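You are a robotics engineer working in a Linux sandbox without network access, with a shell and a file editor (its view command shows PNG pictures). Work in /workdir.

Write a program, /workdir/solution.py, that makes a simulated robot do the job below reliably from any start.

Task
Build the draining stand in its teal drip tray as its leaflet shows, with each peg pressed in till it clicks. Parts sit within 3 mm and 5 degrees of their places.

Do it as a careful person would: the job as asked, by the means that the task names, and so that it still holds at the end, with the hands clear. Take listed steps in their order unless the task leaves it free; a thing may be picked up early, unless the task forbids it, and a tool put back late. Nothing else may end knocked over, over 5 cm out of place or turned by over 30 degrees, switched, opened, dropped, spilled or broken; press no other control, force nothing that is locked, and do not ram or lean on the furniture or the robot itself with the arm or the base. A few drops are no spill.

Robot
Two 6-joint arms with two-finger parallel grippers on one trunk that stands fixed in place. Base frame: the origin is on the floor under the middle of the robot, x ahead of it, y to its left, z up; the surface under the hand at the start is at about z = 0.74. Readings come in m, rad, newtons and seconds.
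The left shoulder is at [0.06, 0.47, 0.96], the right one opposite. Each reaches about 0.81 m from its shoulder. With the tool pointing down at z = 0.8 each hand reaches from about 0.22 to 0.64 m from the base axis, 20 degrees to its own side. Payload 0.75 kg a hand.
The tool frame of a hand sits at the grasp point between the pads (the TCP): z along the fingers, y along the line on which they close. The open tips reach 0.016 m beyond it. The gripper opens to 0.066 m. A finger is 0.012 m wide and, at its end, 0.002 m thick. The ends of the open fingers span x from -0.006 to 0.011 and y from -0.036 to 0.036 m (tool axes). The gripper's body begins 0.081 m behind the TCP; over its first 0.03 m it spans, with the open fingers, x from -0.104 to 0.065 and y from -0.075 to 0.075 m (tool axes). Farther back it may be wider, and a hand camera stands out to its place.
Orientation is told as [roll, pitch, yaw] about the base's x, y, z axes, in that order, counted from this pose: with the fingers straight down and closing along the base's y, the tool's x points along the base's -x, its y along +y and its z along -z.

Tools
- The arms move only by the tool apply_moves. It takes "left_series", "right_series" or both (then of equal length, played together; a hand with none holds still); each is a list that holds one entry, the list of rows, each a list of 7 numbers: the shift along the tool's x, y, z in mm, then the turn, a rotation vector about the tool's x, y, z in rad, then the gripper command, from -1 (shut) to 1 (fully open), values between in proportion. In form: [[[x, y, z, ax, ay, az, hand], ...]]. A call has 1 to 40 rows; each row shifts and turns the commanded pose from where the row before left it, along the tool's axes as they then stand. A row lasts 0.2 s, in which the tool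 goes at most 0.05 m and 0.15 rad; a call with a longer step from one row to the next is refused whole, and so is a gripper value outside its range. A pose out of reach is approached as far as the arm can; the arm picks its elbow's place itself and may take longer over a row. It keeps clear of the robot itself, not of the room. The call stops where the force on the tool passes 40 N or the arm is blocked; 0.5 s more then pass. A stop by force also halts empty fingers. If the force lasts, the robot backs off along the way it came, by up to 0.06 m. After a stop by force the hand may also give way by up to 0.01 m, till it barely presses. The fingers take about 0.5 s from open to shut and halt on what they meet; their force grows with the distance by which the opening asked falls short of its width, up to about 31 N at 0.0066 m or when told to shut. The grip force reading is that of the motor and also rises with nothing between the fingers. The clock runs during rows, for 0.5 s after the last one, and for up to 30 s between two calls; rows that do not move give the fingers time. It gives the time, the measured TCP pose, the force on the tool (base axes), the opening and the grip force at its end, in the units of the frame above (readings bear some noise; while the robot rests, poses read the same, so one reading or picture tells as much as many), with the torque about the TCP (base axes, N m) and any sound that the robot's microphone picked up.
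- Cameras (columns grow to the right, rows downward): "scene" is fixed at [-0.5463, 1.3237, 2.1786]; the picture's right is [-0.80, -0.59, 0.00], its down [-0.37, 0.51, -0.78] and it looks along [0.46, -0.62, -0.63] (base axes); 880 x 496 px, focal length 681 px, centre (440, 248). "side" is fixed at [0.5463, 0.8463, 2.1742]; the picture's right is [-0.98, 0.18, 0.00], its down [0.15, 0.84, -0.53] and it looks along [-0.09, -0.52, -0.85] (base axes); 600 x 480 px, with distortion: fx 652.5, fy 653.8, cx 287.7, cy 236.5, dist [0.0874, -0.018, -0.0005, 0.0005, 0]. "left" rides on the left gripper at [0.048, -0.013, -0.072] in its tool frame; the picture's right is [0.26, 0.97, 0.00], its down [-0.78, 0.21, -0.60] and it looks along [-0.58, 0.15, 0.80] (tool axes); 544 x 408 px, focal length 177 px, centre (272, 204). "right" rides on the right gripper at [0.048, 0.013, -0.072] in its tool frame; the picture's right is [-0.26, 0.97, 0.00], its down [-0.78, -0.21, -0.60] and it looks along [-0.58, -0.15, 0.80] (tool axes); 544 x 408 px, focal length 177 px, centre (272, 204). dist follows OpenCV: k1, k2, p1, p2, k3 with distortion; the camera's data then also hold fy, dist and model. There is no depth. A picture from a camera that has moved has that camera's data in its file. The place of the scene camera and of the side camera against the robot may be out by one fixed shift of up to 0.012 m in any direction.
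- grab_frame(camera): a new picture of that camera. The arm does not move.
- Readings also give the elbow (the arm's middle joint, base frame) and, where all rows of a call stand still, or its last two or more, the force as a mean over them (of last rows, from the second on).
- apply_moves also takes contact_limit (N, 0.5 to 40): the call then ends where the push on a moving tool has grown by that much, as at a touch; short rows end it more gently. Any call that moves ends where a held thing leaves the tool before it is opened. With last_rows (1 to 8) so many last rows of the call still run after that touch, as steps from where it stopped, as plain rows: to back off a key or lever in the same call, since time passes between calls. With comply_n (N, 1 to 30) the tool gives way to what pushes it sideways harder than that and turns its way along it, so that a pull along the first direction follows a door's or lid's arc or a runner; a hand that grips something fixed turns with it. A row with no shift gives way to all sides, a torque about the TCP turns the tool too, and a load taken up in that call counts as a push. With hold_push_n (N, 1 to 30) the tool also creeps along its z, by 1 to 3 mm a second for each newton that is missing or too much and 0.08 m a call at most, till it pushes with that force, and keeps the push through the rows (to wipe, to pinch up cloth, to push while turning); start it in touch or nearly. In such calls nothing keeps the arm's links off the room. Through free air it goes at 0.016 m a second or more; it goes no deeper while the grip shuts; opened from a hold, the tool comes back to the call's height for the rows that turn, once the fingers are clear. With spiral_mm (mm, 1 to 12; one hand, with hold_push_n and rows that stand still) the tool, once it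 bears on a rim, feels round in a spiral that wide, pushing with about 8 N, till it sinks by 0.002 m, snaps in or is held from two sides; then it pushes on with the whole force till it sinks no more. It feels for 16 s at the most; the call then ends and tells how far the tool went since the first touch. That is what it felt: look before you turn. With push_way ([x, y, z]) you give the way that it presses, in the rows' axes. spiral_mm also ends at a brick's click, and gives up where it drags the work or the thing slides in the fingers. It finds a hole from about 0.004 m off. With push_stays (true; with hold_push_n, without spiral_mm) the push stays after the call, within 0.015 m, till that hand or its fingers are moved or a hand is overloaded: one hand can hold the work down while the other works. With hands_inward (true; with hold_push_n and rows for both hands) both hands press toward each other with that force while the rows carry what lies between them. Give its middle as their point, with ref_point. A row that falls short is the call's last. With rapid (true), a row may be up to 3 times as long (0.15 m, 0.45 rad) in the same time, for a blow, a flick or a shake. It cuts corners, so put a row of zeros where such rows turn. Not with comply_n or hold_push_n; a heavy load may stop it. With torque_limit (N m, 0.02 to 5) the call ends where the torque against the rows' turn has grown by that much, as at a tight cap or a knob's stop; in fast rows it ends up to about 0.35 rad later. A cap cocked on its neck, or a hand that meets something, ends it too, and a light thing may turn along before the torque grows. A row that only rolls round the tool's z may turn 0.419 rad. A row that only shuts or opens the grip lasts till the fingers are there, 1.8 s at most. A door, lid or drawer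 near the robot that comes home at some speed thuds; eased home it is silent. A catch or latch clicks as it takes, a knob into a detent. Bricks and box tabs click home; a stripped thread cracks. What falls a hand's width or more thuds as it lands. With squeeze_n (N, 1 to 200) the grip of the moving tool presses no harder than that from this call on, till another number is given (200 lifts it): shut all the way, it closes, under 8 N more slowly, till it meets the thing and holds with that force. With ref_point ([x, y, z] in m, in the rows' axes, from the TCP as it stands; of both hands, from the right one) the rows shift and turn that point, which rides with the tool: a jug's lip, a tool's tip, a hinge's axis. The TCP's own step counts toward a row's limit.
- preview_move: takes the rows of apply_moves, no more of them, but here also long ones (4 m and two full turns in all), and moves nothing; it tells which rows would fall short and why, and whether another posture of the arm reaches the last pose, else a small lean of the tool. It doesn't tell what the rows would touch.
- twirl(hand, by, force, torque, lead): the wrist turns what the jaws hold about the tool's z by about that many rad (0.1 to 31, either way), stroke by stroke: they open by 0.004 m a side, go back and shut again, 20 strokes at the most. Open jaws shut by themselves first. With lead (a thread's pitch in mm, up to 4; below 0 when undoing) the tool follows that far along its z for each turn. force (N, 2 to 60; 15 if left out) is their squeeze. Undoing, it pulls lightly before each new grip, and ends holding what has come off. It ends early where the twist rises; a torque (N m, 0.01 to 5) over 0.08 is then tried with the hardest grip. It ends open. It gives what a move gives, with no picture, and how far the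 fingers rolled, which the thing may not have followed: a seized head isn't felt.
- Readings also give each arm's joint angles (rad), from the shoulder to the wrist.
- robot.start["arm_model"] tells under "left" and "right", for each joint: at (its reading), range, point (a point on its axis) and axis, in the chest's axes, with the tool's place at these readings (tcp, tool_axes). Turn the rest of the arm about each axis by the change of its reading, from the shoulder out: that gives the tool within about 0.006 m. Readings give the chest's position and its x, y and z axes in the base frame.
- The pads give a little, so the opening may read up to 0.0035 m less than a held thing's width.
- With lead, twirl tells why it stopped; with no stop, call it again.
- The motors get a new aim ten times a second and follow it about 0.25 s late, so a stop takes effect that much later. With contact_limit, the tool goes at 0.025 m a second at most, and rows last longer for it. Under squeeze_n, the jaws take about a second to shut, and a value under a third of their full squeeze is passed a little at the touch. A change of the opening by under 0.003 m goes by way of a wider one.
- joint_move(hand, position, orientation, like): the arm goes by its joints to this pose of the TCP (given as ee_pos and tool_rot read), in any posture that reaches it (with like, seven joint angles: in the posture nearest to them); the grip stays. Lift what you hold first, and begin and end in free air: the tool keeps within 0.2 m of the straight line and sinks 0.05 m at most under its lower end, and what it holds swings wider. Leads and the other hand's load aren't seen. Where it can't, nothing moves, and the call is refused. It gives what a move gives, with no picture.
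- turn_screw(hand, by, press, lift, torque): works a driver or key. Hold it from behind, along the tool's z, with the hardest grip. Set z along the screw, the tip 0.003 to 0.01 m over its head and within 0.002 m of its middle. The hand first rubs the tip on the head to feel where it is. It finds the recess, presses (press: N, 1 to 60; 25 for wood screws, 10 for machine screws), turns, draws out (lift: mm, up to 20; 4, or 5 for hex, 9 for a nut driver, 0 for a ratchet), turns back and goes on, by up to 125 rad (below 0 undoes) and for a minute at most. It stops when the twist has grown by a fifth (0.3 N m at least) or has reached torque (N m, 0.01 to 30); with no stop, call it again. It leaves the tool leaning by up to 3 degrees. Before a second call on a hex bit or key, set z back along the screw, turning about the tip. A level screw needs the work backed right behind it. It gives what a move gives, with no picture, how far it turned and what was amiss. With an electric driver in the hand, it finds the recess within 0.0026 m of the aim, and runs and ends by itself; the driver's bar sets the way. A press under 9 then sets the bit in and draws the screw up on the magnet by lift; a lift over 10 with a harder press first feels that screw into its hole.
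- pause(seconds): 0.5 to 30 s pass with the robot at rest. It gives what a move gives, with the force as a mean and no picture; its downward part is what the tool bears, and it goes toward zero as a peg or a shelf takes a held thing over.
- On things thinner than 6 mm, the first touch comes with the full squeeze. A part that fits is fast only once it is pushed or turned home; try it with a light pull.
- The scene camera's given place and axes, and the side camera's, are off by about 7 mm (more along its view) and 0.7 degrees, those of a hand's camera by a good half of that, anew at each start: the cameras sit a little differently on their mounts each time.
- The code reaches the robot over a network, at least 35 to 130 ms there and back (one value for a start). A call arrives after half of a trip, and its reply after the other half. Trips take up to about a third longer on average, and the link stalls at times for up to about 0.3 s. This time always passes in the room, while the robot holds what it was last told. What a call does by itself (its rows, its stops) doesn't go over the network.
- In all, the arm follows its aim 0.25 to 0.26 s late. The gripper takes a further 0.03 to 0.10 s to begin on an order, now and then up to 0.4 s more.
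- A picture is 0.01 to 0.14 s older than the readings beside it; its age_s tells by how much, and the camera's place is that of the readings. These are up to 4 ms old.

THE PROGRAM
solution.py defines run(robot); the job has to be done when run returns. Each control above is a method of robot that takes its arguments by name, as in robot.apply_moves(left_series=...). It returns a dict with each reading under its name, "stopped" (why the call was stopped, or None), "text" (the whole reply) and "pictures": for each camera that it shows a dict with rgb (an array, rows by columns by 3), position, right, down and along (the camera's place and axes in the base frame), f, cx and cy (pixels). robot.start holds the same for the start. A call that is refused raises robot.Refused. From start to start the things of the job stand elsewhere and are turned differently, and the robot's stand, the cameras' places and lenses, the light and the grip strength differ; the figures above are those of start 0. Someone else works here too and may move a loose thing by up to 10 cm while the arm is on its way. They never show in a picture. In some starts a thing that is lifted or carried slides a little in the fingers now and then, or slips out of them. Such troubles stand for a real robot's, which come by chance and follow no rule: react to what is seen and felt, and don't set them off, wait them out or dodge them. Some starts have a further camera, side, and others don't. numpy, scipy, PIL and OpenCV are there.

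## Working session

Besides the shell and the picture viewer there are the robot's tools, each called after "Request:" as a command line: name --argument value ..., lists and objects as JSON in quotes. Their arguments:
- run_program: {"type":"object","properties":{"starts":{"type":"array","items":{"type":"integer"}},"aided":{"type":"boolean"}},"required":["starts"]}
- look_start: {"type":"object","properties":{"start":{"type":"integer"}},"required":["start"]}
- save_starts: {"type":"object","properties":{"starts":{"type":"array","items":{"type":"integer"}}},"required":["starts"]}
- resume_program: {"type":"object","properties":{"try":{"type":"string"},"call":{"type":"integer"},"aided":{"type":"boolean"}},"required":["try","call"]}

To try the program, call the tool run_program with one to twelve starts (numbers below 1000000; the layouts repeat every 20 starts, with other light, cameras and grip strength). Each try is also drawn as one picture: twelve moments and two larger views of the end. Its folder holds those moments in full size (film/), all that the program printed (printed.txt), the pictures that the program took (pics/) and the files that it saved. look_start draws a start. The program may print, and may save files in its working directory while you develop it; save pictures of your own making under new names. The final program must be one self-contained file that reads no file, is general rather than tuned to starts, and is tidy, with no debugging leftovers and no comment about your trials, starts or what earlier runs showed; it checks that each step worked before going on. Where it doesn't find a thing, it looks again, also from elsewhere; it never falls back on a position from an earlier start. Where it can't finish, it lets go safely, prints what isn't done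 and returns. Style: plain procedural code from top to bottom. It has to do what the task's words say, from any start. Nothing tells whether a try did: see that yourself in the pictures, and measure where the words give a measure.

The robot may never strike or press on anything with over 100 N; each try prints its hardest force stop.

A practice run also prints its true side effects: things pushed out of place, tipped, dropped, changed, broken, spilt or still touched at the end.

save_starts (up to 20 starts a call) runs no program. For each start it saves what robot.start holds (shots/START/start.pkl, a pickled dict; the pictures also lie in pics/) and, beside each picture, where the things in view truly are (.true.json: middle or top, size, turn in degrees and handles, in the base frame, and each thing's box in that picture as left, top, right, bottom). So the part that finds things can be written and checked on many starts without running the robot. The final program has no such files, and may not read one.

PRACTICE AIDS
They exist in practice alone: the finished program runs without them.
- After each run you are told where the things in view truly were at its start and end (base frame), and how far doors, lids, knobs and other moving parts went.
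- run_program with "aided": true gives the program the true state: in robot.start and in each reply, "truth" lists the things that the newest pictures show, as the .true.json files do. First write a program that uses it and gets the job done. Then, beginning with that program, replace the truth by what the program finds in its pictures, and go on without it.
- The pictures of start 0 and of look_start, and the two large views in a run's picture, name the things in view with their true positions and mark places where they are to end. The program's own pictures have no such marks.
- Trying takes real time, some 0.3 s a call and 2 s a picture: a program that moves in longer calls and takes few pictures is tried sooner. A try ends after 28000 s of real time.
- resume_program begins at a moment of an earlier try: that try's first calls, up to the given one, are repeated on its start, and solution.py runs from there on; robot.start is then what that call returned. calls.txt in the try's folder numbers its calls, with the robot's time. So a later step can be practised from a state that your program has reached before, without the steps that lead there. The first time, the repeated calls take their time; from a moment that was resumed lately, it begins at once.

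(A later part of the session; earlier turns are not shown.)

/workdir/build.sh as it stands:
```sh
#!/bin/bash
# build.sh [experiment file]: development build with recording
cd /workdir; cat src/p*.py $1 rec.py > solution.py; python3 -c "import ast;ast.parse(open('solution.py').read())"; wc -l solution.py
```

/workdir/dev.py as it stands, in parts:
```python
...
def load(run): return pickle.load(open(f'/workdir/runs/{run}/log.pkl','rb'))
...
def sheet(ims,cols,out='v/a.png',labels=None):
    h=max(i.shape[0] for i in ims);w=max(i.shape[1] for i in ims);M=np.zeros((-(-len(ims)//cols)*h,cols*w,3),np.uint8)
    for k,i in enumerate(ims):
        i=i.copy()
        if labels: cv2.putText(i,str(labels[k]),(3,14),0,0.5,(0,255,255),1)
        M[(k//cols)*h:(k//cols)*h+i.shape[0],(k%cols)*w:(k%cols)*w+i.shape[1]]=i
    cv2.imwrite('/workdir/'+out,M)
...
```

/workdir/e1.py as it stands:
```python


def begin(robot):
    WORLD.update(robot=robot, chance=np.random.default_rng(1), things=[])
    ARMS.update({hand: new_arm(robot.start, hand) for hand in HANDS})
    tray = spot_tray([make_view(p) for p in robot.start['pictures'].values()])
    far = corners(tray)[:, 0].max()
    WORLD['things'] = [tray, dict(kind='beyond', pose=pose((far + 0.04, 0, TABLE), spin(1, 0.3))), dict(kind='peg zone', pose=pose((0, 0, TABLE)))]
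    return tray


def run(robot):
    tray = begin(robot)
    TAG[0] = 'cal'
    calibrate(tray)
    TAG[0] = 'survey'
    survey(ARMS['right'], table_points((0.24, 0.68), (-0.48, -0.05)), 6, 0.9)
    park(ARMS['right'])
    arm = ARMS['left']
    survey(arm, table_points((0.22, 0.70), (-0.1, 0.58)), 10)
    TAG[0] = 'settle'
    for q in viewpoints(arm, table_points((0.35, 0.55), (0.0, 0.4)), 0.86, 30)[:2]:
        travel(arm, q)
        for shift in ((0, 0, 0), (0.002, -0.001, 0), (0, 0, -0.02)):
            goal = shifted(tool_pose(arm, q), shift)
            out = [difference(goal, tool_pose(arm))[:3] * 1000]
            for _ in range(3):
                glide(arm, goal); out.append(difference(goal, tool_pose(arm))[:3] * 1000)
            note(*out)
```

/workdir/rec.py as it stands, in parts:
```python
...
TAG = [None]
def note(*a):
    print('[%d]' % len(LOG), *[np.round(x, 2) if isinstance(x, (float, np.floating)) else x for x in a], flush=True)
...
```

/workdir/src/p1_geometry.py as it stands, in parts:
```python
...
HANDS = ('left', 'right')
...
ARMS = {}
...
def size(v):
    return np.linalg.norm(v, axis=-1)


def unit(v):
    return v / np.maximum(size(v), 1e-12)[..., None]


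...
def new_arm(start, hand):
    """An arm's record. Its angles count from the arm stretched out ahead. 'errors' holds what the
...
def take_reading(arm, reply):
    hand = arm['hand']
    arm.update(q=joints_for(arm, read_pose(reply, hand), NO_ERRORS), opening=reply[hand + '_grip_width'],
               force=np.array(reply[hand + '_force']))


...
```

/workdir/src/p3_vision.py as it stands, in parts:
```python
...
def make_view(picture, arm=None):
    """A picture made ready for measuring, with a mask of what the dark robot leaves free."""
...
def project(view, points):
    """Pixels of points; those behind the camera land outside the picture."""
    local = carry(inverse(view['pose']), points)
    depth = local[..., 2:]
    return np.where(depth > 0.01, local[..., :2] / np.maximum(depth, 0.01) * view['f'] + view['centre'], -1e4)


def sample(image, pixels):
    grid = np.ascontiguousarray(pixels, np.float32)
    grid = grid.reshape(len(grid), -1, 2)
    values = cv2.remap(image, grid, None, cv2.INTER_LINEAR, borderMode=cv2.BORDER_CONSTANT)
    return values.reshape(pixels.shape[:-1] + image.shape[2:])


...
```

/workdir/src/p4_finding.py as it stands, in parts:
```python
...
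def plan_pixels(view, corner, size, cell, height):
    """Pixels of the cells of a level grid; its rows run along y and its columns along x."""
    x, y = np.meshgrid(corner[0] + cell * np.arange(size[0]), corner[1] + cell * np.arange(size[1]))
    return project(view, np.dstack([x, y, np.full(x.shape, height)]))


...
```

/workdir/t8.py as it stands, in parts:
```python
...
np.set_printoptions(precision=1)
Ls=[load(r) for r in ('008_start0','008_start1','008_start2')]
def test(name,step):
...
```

Request:
run_program --starts '[5]'

```text
start 5: the program ran to its end; ended at 84 s after 98 calls; force stops 0; side effects: none; picture: runs/009_start5/film.png
truly, at the start (base frame, m): drip tray middle [0.437, -0.074, 0.747], turned -70.0 degrees; cross bearer middle [0.46, 0.205, 0.762], turned 0.0 degrees; cross bearer middle [0.46, 0.155, 0.762], turned 0.0 degrees; plate rail middle [0.429, 0.442, 0.753], turned 7.0 degrees; plate rail middle [0.46, 0.255, 0.761], turned 0.0 degrees; cup rail middle [0.561, 0.317, 0.761], turned -176.0 degrees; short peg middle [0.362, -0.336, 0.793], turned -93.0 degrees; short peg middle [0.36, -0.382, 0.793], turned -93.0 degrees; short peg middle [0.41, -0.338, 0.793], turned -93.0 degrees; short peg middle [0.408, -0.384, 0.793], turned -93.0 degrees; short peg middle [0.458, -0.34, 0.793], turned -93.0 degrees; short peg middle [0.456, -0.386, 0.793], turned -93.0 degrees; short peg middle [0.506, -0.342, 0.793], turned -93.0 degrees; short peg middle [0.504, -0.388, 0.793], turned -93.0 degrees; long peg middle [0.554, -0.345, 0.818], turned -93.0 degrees; long peg middle [0.552, -0.39, 0.818], turned -93.0 degrees
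truly, at the end (base frame, m): drip tray middle [0.437, -0.074, 0.747], turned -70.0 degrees; cross bearer middle [0.46, 0.205, 0.762], turned 0.0 degrees; cross bearer middle [0.46, 0.155, 0.762], turned 0.0 degrees; plate rail middle [0.429, 0.442, 0.753], turned 7.0 degrees; plate rail middle [0.46, 0.255, 0.761], turned 0.0 degrees; cup rail middle [0.561, 0.317, 0.761], turned -176.0 degrees; short peg middle [0.362, -0.336, 0.793], turned -93.0 degrees; short peg middle [0.36, -0.382, 0.793], turned -93.0 degrees; short peg middle [0.41, -0.338, 0.793], turned -93.0 degrees; short peg middle [0.408, -0.384, 0.793], turned -93.0 degrees; short peg middle [0.458, -0.34, 0.793], turned -93.0 degrees; short peg middle [0.456, -0.386, 0.793], turned -93.0 degrees; short peg middle [0.506, -0.342, 0.793], turned -93.0 degrees; short peg middle [0.504, -0.388, 0.793], turned -93.0 degrees; long peg middle [0.554, -0.345, 0.818], turned -93.0 degrees; long peg middle [0.552, -0.39, 0.818], turned -93.0 degrees
.5  -8.3 -12.4 -17.9 -17.3 -22.7]
 [  9.9   8.6   9.5   9.9  10.4  10.5  10.2  10.6  10.2  10.8  10.3  11.1  12.2  10.8  11.1  10.6]] 0.8999999999999986
joint 1
[[-30.  -20.    0.    2.    4.    6.    8.    4.    0.   -4.   -8.  -12.  -16.  -20.  -24.  -28. ]
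 [  6.3   6.3   9.2   9.8  11.   14.4  15.1  15.2  15.4  15.3  14.7  15.   14.8  14.9  12.   10.8]
 [ 11.1  10.2  10.6  10.    8.9  10.    9.5   9.2   9.8  10.1  10.4   9.1   8.6   7.4  10.1   9.1]] 0.8000000000000007
joint 2
[[-30.  -20.    0.    2.    4.    6.    8.    4.    0.   -4.   -8.  -12.  -16.  -20.  -24.  -28. ]
 [-17.1 -17.4   4.5   4.2   9.8   8.5  12.4  11.9  10.5   9.1   7.7   5.3   1.4  -4.1  -8.2 -13.3]
 [ -1.8   1.5   4.2   3.9   3.7   3.4   1.    1.3   1.    0.7   1.5   1.6   0.    2.    3.6   3.9]] 0.8000000000000043
joint 3
[[-30.  -20.    0.    2.    4.    6.    8.    4.    0.   -4.   -8.  -12.  -16.  -20.  -24.  -28. ]
 [-24.7 -29.7   2.6   1.6   5.6   5.6   7.3   7.1   3.3  -7.7  -7.7  -8.  -12.  -13.7 -17.9 -16.9]
 [  3.2   3.3   4.1   3.    2.3   1.7   1.2   0.9   5.6   2.5   2.1   6.4   6.2   5.9   6.2   5.8]] 0.8000000000000043
joint 4
[[-30.  -20.    0.    2.    4.    6.    8.    4.    0.   -4.   -8.  -12.  -16.  -20.  -24.  -28. ]
 [-20.1 -20.1   1.    0.4   3.3   2.7   0.2   7.7   5.    5.2  -1.4  -1.2  -9.1 -18.7 -21.1 -22.1]
 [ -1.4  -0.8  -1.9  -1.9  -1.4  -1.4  -1.8  -1.1  -1.2  -1.4   2.    2.2   1.1   1.2   4.1   2.4]] 0.7999999999999972
joint 5
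[[-30.  -20.    0.    2.    4.    6.    8.    4.    0.   -4.   -8.  -12.  -16.  -20.  -24.  -28. ]
 [-26.  -28.7  -4.5  -0.8  -1.   -0.9  -0.9  -1.1   1.9   1.9  -9.8  -8.3  -8.2  -4.8 -18.7 -18.7]
 [ -0.3  -0.9  -0.7  -1.1  -1.3  -1.2  -1.2  -1.2  -0.9  -0.9  -0.9  -0.5  -0.6   0.2  -0.3  -0.3]] 0.9000000000000057
time_s: 83.5
left_ee_pos: [0.2904, 0.442, 1.018]
left_tool_rot: [0.0, 0.005, 0.0]
left_force: [0.9, -0.1, 0.3]
left_ft_torque: [-0.04, 0.01, 0.03]
left_grip_width: 0.0661
left_grasp_force: 0.0
left_joint angles: [0.12, -0.407, 0.0, 2.115, 0.0, 1.438, 0.119]
left_elbow: [-0.0031, 0.4814, 1.261]
right_ee_pos: [0.416, -0.065, 0.7886]
right_tool_rot: [-0.005, -0.273, 0.92]
right_force: [-1.6, -0.5, 0.7]
right_ft_torque: [0.08, -0.02, -0.09]
right_grip_width: 0.0661
right_grasp_force: 0.0
right_joint angles: [0.845, 0.7, 0.0, 1.475, 0.024, 0.698, -0.093]
right_elbow: [0.22, -0.2914, 1.1507]
chest position: [0.0, -0.0001, 0.9599]
chest axes: [[1.0, 0.0, 0.0], [0.0, 1.0, 0.0], [0.0, 0.0, 1.0]]
cpu 0 calls 99 pictures 0
```

```bash
cd /workdir; python3 - <<'EOF'
s=open('e1.py').read()
open('e1.py','w').write(s[:s.index("    TAG[0] = 'settle'")])
EOF
./build.sh e1.py
```

```text
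900 solution.py
```

Request:
run_program --starts '[24,29,31,32,33,34,35]'

```text
start 24: the program ran to its end; ended at 177 s after 84 calls; force stops 0; side effects: none; picture: runs/010_start24/film.png
truly, at the start (base frame, m): drip tray middle [0.499, -0.094, 0.747], turned -86.0 degrees; cross bearer middle [0.46, 0.155, 0.762], turned 0.0 degrees; cross bearer middle [0.308, -0.07, 0.754], turned -76.0 degrees; plate rail middle [0.439, 0.4, 0.757], turned 46.0 degrees; plate rail middle [0.46, 0.205, 0.761], turned 0.0 degrees; cup rail middle [0.46, 0.255, 0.761], turned 0.0 degrees; short peg middle [0.358, -0.329, 0.793], turned -98.0 degrees; short peg middle [0.352, -0.375, 0.793], turned -98.0 degrees; short peg middle [0.406, -0.335, 0.793], turned -98.0 degrees; short peg middle [0.399, -0.381, 0.793], turned -98.0 degrees; short peg middle [0.453, -0.342, 0.793], turned -98.0 degrees; short peg middle [0.447, -0.387, 0.793], turned -98.0 degrees; short peg middle [0.501, -0.348, 0.793], turned -98.0 degrees; short peg middle [0.495, -0.394, 0.793], turned -98.0 degrees; long peg middle [0.548, -0.355, 0.818], turned -98.0 degrees; long peg middle [0.542, -0.4, 0.818], turned -98.0 degrees
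truly, at the end (base frame, m): drip tray middle [0.499, -0.094, 0.747], turned -86.0 degrees; cross bearer middle [0.46, 0.155, 0.762], turned 0.0 degrees; cross bearer middle [0.308, -0.07, 0.754], turned -76.0 degrees; plate rail middle [0.439, 0.4, 0.757], turned 46.0 degrees; plate rail middle [0.46, 0.205, 0.761], turned 0.0 degrees; cup rail middle [0.46, 0.255, 0.761], turned 0.0 degrees; short peg middle [0.358, -0.329, 0.793], turned -98.0 degrees; short peg middle [0.352, -0.375, 0.793], turned -98.0 degrees; short peg middle [0.406, -0.335, 0.793], turned -98.0 degrees; short peg middle [0.399, -0.381, 0.793], turned -98.0 degrees; short peg middle [0.453, -0.342, 0.793], turned -98.0 degrees; short peg middle [0.447, -0.387, 0.793], turned -98.0 degrees; short peg middle [0.501, -0.348, 0.793], turned -98.0 degrees; short peg middle [0.495, -0.394, 0.793], turned -98.0 degrees; long peg middle [0.548, -0.355, 0.818], turned -98.0 degrees; long peg middle [0.542, -0.4, 0.818], turned -98.0 degrees
[52] calibration 0 [1.  1.6 1.  1.  1.  1.  1.2 1.  1.1 1.6 1.5 1.2 1.5 1.  1.3 1.  0.9 1.3 1.2 0.5 2.4 1.1 1.1 0.9] [[ -0.2  -2.3   2.2   7.8   7.9 -27.4  -9.2   0.1  79.2   2.6  21.7  -3.2  -1.5   3.5   1.4   0.2   0.4]
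 [  0.2   2.3   1.5   0.1  -4.8   4.9   6.2  -0.1 -23.7  15.9  35.8  -2.4  -3.1   3.   -2.8  -0.9  -0.3]] [496.8 -92.8] -85.9
cpu 12 calls 85 pictures 40

start 29: the program ran to its end; ended at 176 s after 84 calls; force stops 0; side effects: none; picture: runs/010_start29/film.png
truly, at the start (base frame, m): drip tray middle [0.464, -0.05, 0.747], turned 171.0 degrees; cross bearer middle [0.49, 0.186, 0.762], turned 167.0 degrees; cross bearer middle [0.441, 0.108, 0.75], turned 4.0 degrees; plate rail middle [0.542, 0.435, 0.753], turned 160.0 degrees; plate rail middle [0.534, 0.256, 0.761], turned -6.0 degrees; cup rail middle [0.46, 0.305, 0.761], turned 0.0 degrees; short peg middle [0.362, -0.356, 0.793], turned -86.0 degrees; short peg middle [0.365, -0.402, 0.793], turned -86.0 degrees; short peg middle [0.41, -0.353, 0.793], turned -86.0 degrees; short peg middle [0.413, -0.398, 0.793], turned -86.0 degrees; short peg middle [0.458, -0.349, 0.793], turned -86.0 degrees; short peg middle [0.461, -0.395, 0.793], turned -86.0 degrees; short peg middle [0.506, -0.346, 0.793], turned -86.0 degrees; short peg middle [0.509, -0.392, 0.793], turned -86.0 degrees; long peg middle [0.554, -0.343, 0.818], turned -86.0 degrees; long peg middle [0.556, -0.389, 0.818], turned -86.0 degrees
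truly, at the end (base frame, m): drip tray middle [0.464, -0.05, 0.747], turned 171.0 degrees; cross bearer middle [0.49, 0.186, 0.762], turned 167.0 degrees; cross bearer middle [0.441, 0.108, 0.75], turned 4.0 degrees; plate rail middle [0.542, 0.435, 0.753], turned 160.0 degrees; plate rail middle [0.534, 0.256, 0.761], turned -6.0 degrees; cup rail middle [0.46, 0.305, 0.761], turned 0.0 degrees; short peg middle [0.362, -0.356, 0.793], turned -86.0 degrees; short peg middle [0.365, -0.402, 0.793], turned -86.0 degrees; short peg middle [0.41, -0.353, 0.793], turned -86.0 degrees; short peg middle [0.413, -0.398, 0.793], turned -86.0 degrees; short peg middle [0.458, -0.349, 0.793], turned -86.0 degrees; short peg middle [0.461, -0.395, 0.793], turned -86.0 degrees; short peg middle [0.506, -0.346, 0.793], turned -86.0 degrees; short peg middle [0.509, -0.392, 0.793], turned -86.0 degrees; long peg middle [0.554, -0.343, 0.818], turned -86.0 degrees; long peg middle [0.556, -0.389, 0.818], turned -86.0 degrees
[51] calibration 0 [0.9 0.8 0.9 2.1 1.5 0.8 1.7 1.8 1.3 0.8 0.7 1.2 0.9 0.8 0.9 0.7 0.9 1.9 1.6 1.2 1.3 0.8 1.  1.3] [[ -0.2  -0.5   2.3   4.9  -1.1 -13.1   0.7  -2.4  24.3   0.3  35.2  -0.5   1.5   0.4  -3.6  -2.7  -1.8]
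 [  0.2   0.5   0.7   0.5  -3.   -4.4   2.    0.7  -2.   19.8  37.6  -1.9   1.8  10.3  -5.2  -2.3  -1.4]] [461.4 -51.7] -9.37
cpu 13 calls 85 pictures 40

start 31: the program ran to its end; ended at 181 s after 85 calls; force stops 0; side effects: none; picture: runs/010_start31/film.png
truly, at the start (base frame, m): drip tray middle [0.334, 0.005, 0.747], turned -91.0 degrees; cross bearer middle [0.404, 0.257, 0.762], turned 0.0 degrees; cross bearer middle [0.404, 0.207, 0.762], turned 0.0 degrees; plate rail middle [0.451, 0.385, 0.761], turned -5.0 degrees; plate rail middle [0.565, 0.492, 0.753], turned 3.0 degrees; cup rail middle [0.567, 0.052, 0.753], turned 91.0 degrees; short peg middle [0.306, -0.295, 0.793], turned -70.0 degrees; short peg middle [0.322, -0.339, 0.793], turned -70.0 degrees; short peg middle [0.351, -0.279, 0.793], turned -70.0 degrees; short peg middle [0.367, -0.322, 0.793], turned -70.0 degrees; short peg middle [0.397, -0.262, 0.793], turned -70.0 degrees; short peg middle [0.412, -0.306, 0.793], turned -70.0 degrees; short peg middle [0.442, -0.246, 0.793], turned -70.0 degrees; short peg middle [0.457, -0.289, 0.793], turned -70.0 degrees; long peg middle [0.487, -0.23, 0.818], turned -70.0 degrees; long peg middle [0.503, -0.273, 0.818], turned -70.0 degrees
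truly, at the end (base frame, m): drip tray middle [0.334, 0.005, 0.747], turned -91.0 degrees; cross bearer middle [0.404, 0.257, 0.762], turned 0.0 degrees; cross bearer middle [0.404, 0.207, 0.762], turned 0.0 degrees; plate rail middle [0.451, 0.385, 0.761], turned -5.0 degrees; plate rail middle [0.565, 0.492, 0.753], turned 3.0 degrees; cup rail middle [0.567, 0.052, 0.753], turned 91.0 degrees; short peg middle [0.306, -0.295, 0.793], turned -70.0 degrees; short peg middle [0.322, -0.339, 0.793], turned -70.0 degrees; short peg middle [0.351, -0.279, 0.793], turned -70.0 degrees; short peg middle [0.367, -0.322, 0.793], turned -70.0 degrees; short peg middle [0.397, -0.262, 0.793], turned -70.0 degrees; short peg middle [0.412, -0.306, 0.793], turned -70.0 degrees; short peg middle [0.442, -0.246, 0.793], turned -70.0 degrees; short peg middle [0.457, -0.289, 0.793], turned -70.0 degrees; long peg middle [0.487, -0.23, 0.818], turned -70.0 degrees; long peg middle [0.503, -0.273, 0.818], turned -70.0 degrees
[52] calibration 0 [1.5 1.6 0.9 1.4 1.2 1.3 2.2 1.  1.2 0.7 1.8 1.4 0.9 1.5 0.8 0.8 0.9 1.2 0.9 0.7 0.5 0.7 1.  1. ] [[ -0.1  -3.3   1.5   7.2   4.8 -17.   -3.3  -7.3  30.6 -20.8  51.6  -3.6  -2.8  -0.2  -0.7   1.9   1.9]
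 [  0.1   3.3   0.4  -2.4  -4.    7.    5.3  -4.3 -54.9  19.3  60.    2.1   2.2  -1.2  -4.1   1.2   1.2]] [336.    2.7] -90.96
cpu 13 calls 86 pictures 40

start 32: the program ran to its end; ended at 173 s after 85 calls; force stops 0; side effects: none; picture: runs/010_start32/film.png
truly, at the start (base frame, m): drip tray middle [0.535, -0.038, 0.747], turned -74.0 degrees; cross bearer middle [0.347, 0.156, 0.754], turned -83.0 degrees; cross bearer middle [0.537, 0.176, 0.762], turned 0.0 degrees; plate rail middle [0.536, 0.376, 0.761], turned 0.0 degrees; plate rail middle [0.537, 0.276, 0.761], turned 0.0 degrees; cup rail middle [0.525, 0.337, 0.761], turned 0.0 degrees; short peg middle [0.401, -0.288, 0.793], turned -85.0 degrees; short peg middle [0.405, -0.334, 0.793], turned -85.0 degrees; short peg middle [0.449, -0.284, 0.793], turned -85.0 degrees; short peg middle [0.453, -0.33, 0.793], turned -85.0 degrees; short peg middle [0.497, -0.28, 0.793], turned -85.0 degrees; short peg middle [0.5, -0.326, 0.793], turned -85.0 degrees; short peg middle [0.544, -0.276, 0.793], turned -85.0 degrees; short peg middle [0.548, -0.322, 0.793], turned -85.0 degrees; long peg middle [0.592, -0.272, 0.818], turned -85.0 degrees; long peg middle [0.596, -0.318, 0.818], turned -85.0 degrees
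truly, at the end (base frame, m): drip tray middle [0.535, -0.038, 0.747], turned -74.0 degrees; cross bearer middle [0.347, 0.156, 0.754], turned -83.0 degrees; cross bearer middle [0.537, 0.176, 0.762], turned 0.0 degrees; plate rail middle [0.536, 0.376, 0.761], turned 0.0 degrees; plate rail middle [0.537, 0.276, 0.761], turned 0.0 degrees; cup rail middle [0.525, 0.337, 0.761], turned 0.0 degrees; short peg middle [0.401, -0.288, 0.793], turned -85.0 degrees; short peg middle [0.405, -0.334, 0.793], turned -85.0 degrees; short peg middle [0.449, -0.284, 0.793], turned -85.0 degrees; short peg middle [0.453, -0.33, 0.793], turned -85.0 degrees; short peg middle [0.497, -0.28, 0.793], turned -85.0 degrees; short peg middle [0.5, -0.326, 0.793], turned -85.0 degrees; short peg middle [0.544, -0.276, 0.793], turned -85.0 degrees; short peg middle [0.548, -0.322, 0.793], turned -85.0 degrees; long peg middle [0.592, -0.272, 0.818], turned -85.0 degrees; long peg middle [0.596, -0.318, 0.818], turned -85.0 degrees
[52] calibration 0 [1.1 1.5 1.1 1.  0.5 0.6 0.8 1.4 0.6 1.1 3.2 1.6 1.3 0.5 1.2 1.1 1.6 1.  1.9 1.6 2.4 1.4 1.  0.8] [[  0.1  -2.    0.6   4.8  -1.7  -2.4   0.8  -1.9  30.7  25.9 -26.7   2.9  -1.9   6.9  -1.6  -4.2  -3.4]
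 [ -0.1   2.    0.5   1.3  -5.9  12.8   7.5  -3.8 -20.8  -5.6  16.5  -3.   -1.1   0.7   3.1  -3.6  -2.4]] [534.1 -34.3] -73.23
cpu 13 calls 86 pictures 40

start 33: the program ran to its end; ended at 175 s after 84 calls; force stops 0; side effects: none; picture: runs/010_start33/film.png
truly, at the start (base frame, m): drip tray middle [0.459, -0.043, 0.747], turned -101.0 degrees; cross bearer middle [0.519, 0.248, 0.762], turned 15.0 degrees; cross bearer middle [0.531, 0.199, 0.762], turned 15.0 degrees; plate rail middle [0.459, 0.421, 0.759], turned 4.0 degrees; plate rail middle [0.506, 0.296, 0.761], turned 15.0 degrees; cup rail middle [0.493, 0.345, 0.761], turned 15.0 degrees; short peg middle [0.404, -0.299, 0.793], turned -84.0 degrees; short peg middle [0.409, -0.345, 0.793], turned -84.0 degrees; short peg middle [0.452, -0.294, 0.793], turned -84.0 degrees; short peg middle [0.457, -0.339, 0.793], turned -84.0 degrees; short peg middle [0.5, -0.288, 0.793], turned -84.0 degrees; short peg middle [0.505, -0.334, 0.793], turned -84.0 degrees; short peg middle [0.548, -0.283, 0.793], turned -84.0 degrees; short peg middle [0.553, -0.329, 0.793], turned -84.0 degrees; long peg middle [0.595, -0.278, 0.818], turned -84.0 degrees; long peg middle [0.6, -0.324, 0.818], turned -84.0 degrees
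truly, at the end (base frame, m): drip tray middle [0.459, -0.043, 0.747], turned -101.0 degrees; cross bearer middle [0.519, 0.248, 0.762], turned 15.0 degrees; cross bearer middle [0.531, 0.199, 0.762], turned 15.0 degrees; plate rail middle [0.459, 0.421, 0.759], turned 4.0 degrees; plate rail middle [0.506, 0.296, 0.761], turned 15.0 degrees; cup rail middle [0.493, 0.345, 0.761], turned 15.0 degrees; short peg middle [0.404, -0.299, 0.793], turned -84.0 degrees; short peg middle [0.409, -0.345, 0.793], turned -84.0 degrees; short peg middle [0.452, -0.294, 0.793], turned -84.0 degrees; short peg middle [0.457, -0.339, 0.793], turned -84.0 degrees; short peg middle [0.5, -0.288, 0.793], turned -84.0 degrees; short peg middle [0.505, -0.334, 0.793], turned -84.0 degrees; short peg middle [0.548, -0.283, 0.793], turned -84.0 degrees; short peg middle [0.553, -0.329, 0.793], turned -84.0 degrees; long peg middle [0.595, -0.278, 0.818], turned -84.0 degrees; long peg middle [0.6, -0.324, 0.818], turned -84.0 degrees
[52] calibration 0 [0.7 1.  1.6 0.9 1.3 0.6 1.6 1.  1.4 1.1 1.4 0.9 1.1 1.3 0.8 0.4 2.  1.4 1.1 1.1 1.1 1.4 0.8 1.4] [[  0.1   0.4   2.8   0.1   2.7  10.9  -3.6   5.3  -8.4   3.  -27.4   0.5  -4.8  -0.5  -4.9  -1.2  -1.1]
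 [ -0.1  -0.4   1.5   2.2   7.3   2.   -6.6   1.1  19.8 -27.2  85.9   1.4  -1.7   0.    1.8  -2.7  -1.6]] [460.2 -39. ] 79.62
cpu 13 calls 85 pictures 40

start 34: the program ran to its end; ended at 178 s after 85 calls; force stops 0; side effects: none; picture: runs/010_start34/film.png
truly, at the start (base frame, m): drip tray middle [0.445, -0.094, 0.747], turned 6.0 degrees; cross bearer middle [0.462, 0.199, 0.762], turned 4.0 degrees; cross bearer middle [0.383, 0.1, 0.759], turned 21.0 degrees; plate rail middle [0.461, 0.426, 0.758], turned -40.0 degrees; plate rail middle [0.458, 0.249, 0.761], turned 4.0 degrees; cup rail middle [0.455, 0.299, 0.761], turned 4.0 degrees; short peg middle [0.358, -0.315, 0.793], turned -91.0 degrees; short peg middle [0.358, -0.361, 0.793], turned -91.0 degrees; short peg middle [0.406, -0.316, 0.793], turned -91.0 degrees; short peg middle [0.406, -0.362, 0.793], turned -91.0 degrees; short peg middle [0.454, -0.317, 0.793], turned -91.0 degrees; short peg middle [0.454, -0.363, 0.793], turned -91.0 degrees; short peg middle [0.502, -0.317, 0.793], turned -91.0 degrees; short peg middle [0.502, -0.363, 0.793], turned -91.0 degrees; long peg middle [0.55, -0.318, 0.818], turned -91.0 degrees; long peg middle [0.55, -0.364, 0.818], turned -91.0 degrees
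truly, at the end (base frame, m): drip tray middle [0.445, -0.094, 0.747], turned 6.0 degrees; cross bearer middle [0.462, 0.199, 0.762], turned 4.0 degrees; cross bearer middle [0.383, 0.1, 0.759], turned 21.0 degrees; plate rail middle [0.461, 0.426, 0.758], turned -40.0 degrees; plate rail middle [0.458, 0.249, 0.761], turned 4.0 degrees; cup rail middle [0.455, 0.299, 0.761], turned 4.0 degrees; short peg middle [0.358, -0.315, 0.793], turned -91.0 degrees; short peg middle [0.358, -0.361, 0.793], turned -91.0 degrees; short peg middle [0.406, -0.316, 0.793], turned -91.0 degrees; short peg middle [0.406, -0.362, 0.793], turned -91.0 degrees; short peg middle [0.454, -0.317, 0.793], turned -91.0 degrees; short peg middle [0.454, -0.363, 0.793], turned -91.0 degrees; short peg middle [0.502, -0.317, 0.793], turned -91.0 degrees; short peg middle [0.502, -0.363, 0.793], turned -91.0 degrees; long peg middle [0.55, -0.318, 0.818], turned -91.0 degrees; long peg middle [0.55, -0.364, 0.818], turned -91.0 degrees
[52] calibration 0 [1.4 1.  1.3 0.9 0.4 2.  1.1 1.6 1.2 0.9 1.4 1.2 1.4 1.3 1.6 1.8 0.7 0.4 0.9 1.3 1.7 1.1 1.1 1.2] [[ -0.2  -1.    3.4   6.8  -3.9 -16.2   2.3   2.1  64.  -35.1  73.9   3.7  -5.4   1.7   6.   -2.9  -1.9]
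 [  0.2   1.    1.4   1.7  -2.3  -0.4   2.9  -2.   13.6 -49.3   5.6  -0.6   1.7   3.9   0.8  -0.4  -0.3]] [453.9 -90.3] 6.0
cpu 13 calls 86 pictures 40

start 35: the program ran to its end; ended at 176 s after 84 calls; force stops 0; side effects: none; picture: runs/010_start35/film.png
truly, at the start (base frame, m): drip tray middle [0.467, -0.065, 0.747], turned -90.0 degrees; cross bearer middle [0.387, 0.187, 0.762], turned -3.0 degrees; cross bearer middle [0.296, 0.057, 0.758], turned -102.0 degrees; plate rail middle [0.427, 0.412, 0.758], turned 32.0 degrees; plate rail middle [0.457, 0.242, 0.761], turned -1.0 degrees; cup rail middle [0.458, 0.292, 0.761], turned -1.0 degrees; short peg middle [0.358, -0.283, 0.793], turned -90.0 degrees; short peg middle [0.358, -0.329, 0.793], turned -90.0 degrees; short peg middle [0.406, -0.283, 0.793], turned -90.0 degrees; short peg middle [0.406, -0.329, 0.793], turned -90.0 degrees; short peg middle [0.454, -0.283, 0.793], turned -90.0 degrees; short peg middle [0.454, -0.329, 0.793], turned -90.0 degrees; short peg middle [0.502, -0.283, 0.793], turned -90.0 degrees; short peg middle [0.502, -0.329, 0.793], turned -90.0 degrees; long peg middle [0.55, -0.283, 0.818], turned -90.0 degrees; long peg middle [0.55, -0.329, 0.818], turned -90.0 degrees
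truly, at the end (base frame, m): drip tray middle [0.467, -0.065, 0.747], turned -90.0 degrees; cross bearer middle [0.387, 0.187, 0.762], turned -3.0 degrees; cross bearer middle [0.296, 0.057, 0.758], turned -102.0 degrees; plate rail middle [0.427, 0.412, 0.758], turned 32.0 degrees; plate rail middle [0.457, 0.242, 0.761], turned -1.0 degrees; cup rail middle [0.458, 0.292, 0.761], turned -1.0 degrees; short peg middle [0.358, -0.283, 0.793], turned -90.0 degrees; short peg middle [0.358, -0.329, 0.793], turned -90.0 degrees; short peg middle [0.406, -0.283, 0.793], turned -90.0 degrees; short peg middle [0.406, -0.329, 0.793], turned -90.0 degrees; short peg middle [0.454, -0.283, 0.793], turned -90.0 degrees; short peg middle [0.454, -0.329, 0.793], turned -90.0 degrees; short peg middle [0.502, -0.283, 0.793], turned -90.0 degrees; short peg middle [0.502, -0.329, 0.793], turned -90.0 degrees; long peg middle [0.55, -0.283, 0.818], turned -90.0 degrees; long peg middle [0.55, -0.329, 0.818], turned -90.0 degrees
[52] calibration 0 [ 1.5  1.8  0.7  1.1  0.9  1.1  1.1  1.7  1.   1.5  1.1  0.8 13.7  1.2  0.8  1.4  0.5  0.7  1.5  1.8  0.9  0.9  1.2  1.7] [[ -0.1  -1.3   2.2   6.    8.9 -19.5 -10.8   4.6  82.8   4.3 -35.6   1.5  -0.8   1.6  -2.2   2.7   1.7]
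 [  0.1   1.3   1.3  -0.3   8.    8.   -7.   -0.9   0.2 -27.8  17.8   1.3  -2.3   2.   -7.6   7.1   5.4]] [468.5 -59.4] -89.25
cpu 13 calls 85 pictures 40
```

```bash
cd /workdir; cat >> dev.py <<'EOF'
import json
def replay(L,first=0,last=None):
    """views of a recorded run, placed with the last errors of the run"""
    for h in HANDS: ARMS[h]=new_arm(L[0][2],h);ARMS[h]['errors']=[l for l in L if l[0]=='apply_moves'][-1][1]['state'][h]['errors']
    V=[]
    for i,(n,k,r) in enumerate(L[:last]):
        if n=='grab_frame':
            if i<first: continue
            c=k['camera'];V.append(make_view(r['pictures'][c],ARMS.get(c)));V[-1].update(call=i,tag=k.get('tag'),state=k['state'])
        elif 'left_ee_pos' in r:
            for h in HANDS: take_reading(ARMS[h],r)
    return V
def truth(s):
    th={}
    for f in glob.glob(f'/workdir/shots/{s%20}/pics/*.true.json'):
        for t in json.load(open(f))['things']: th[(t['name'],tuple(t['centre']))]=t
    return list(th.values())
SURVEYS=['008_start0','008_start1','008_start2']+['010_start%d'%s for s in (24,29,31,32,33,34,35)]
EOF
cat > t9.py <<'EOF'
from dev import *
ims=[]
for run in ('008_start1','010_start32','010_start34'):
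  V=replay(load(run))
  for h in (0.742,0.77):
    corner,sz,cell=np.array([0.15,-0.55]),(330,580),0.002
    acc=0;W=0
    for v in V:
        px=plan_pixels(v,corner,sz,cell,h)
        x,y=np.meshgrid(corner[0]+cell*np.arange(sz[0]),corner[1]+cell*np.arange(sz[1]))
        ray=v['pose'][:3,3]-np.dstack([x,y,x*0+h]);w=(sample(v['free'],px)>2)*unit(ray)[...,2]**2*(0.22/size(ray))**3
        acc=acc+sample(v['image'],px)*w[...,None];W=W+w
    ims.append(np.clip(acc/(W[...,None]+1e-6)*220,0,255).astype(np.uint8)[::-1,:,::-1])
sheet(ims,6)
EOF
python3 t9.py
```

```text
(no output)
```

View /workdir/v/a.png

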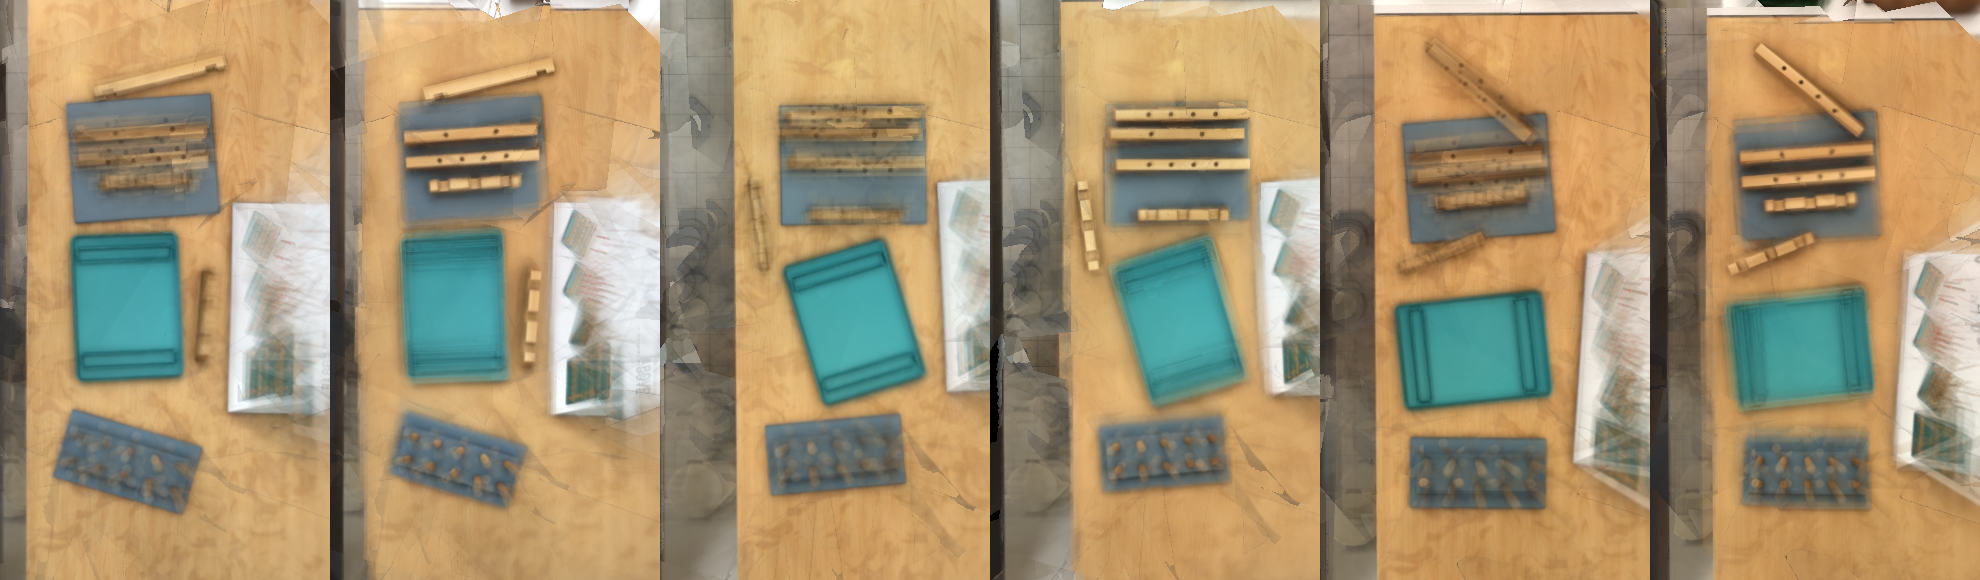

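```bash
cd /workdir; cat > t10.py <<'EOF'
from dev import *
# vertical sections through the leaflet and the holder
V=replay(load('008_start1'));ims=[]
def comp(P,V):
    acc=0;W=0
    for v in V:
        px=project(v,P);ray=v['pose'][:3,3]-P;w=(sample(v['free'],px)>2)*(0.22/size(ray))**3
        acc=acc+sample(v['image'],px)*w[...,None];W=W+w
    return np.clip(acc/(W[...,None]+1e-6)*220,0,255).astype(np.uint8)[::-1,:,::-1]
for lean in (20,25,30,35):
    u,w=np.meshgrid(np.arange(0.25,-0.25,-0.0015),np.arange(-0.02,0.34,0.0015));a=np.radians(lean)
    ims.append(comp(np.dstack([0.613+w*np.sin(a)+0.02*u,u-0.01,0.742+w*np.cos(a)]),V))
for h in (0.748,0.758,0.764,0.77,0.776,0.782,0.837,0.887):
    x,y=np.meshgrid(np.arange(0.24,0.57,0.001),np.arange(-0.43,-0.19,0.001))
    ims.append(comp(np.dstack([x,y,x*0+h]),V))
sheet(ims,4,labels=[20,25,30,35,.748,.758,.764,.77,.776,.782,.837,.887])
EOF
python3 t10.py
```

```text
(no output)
```

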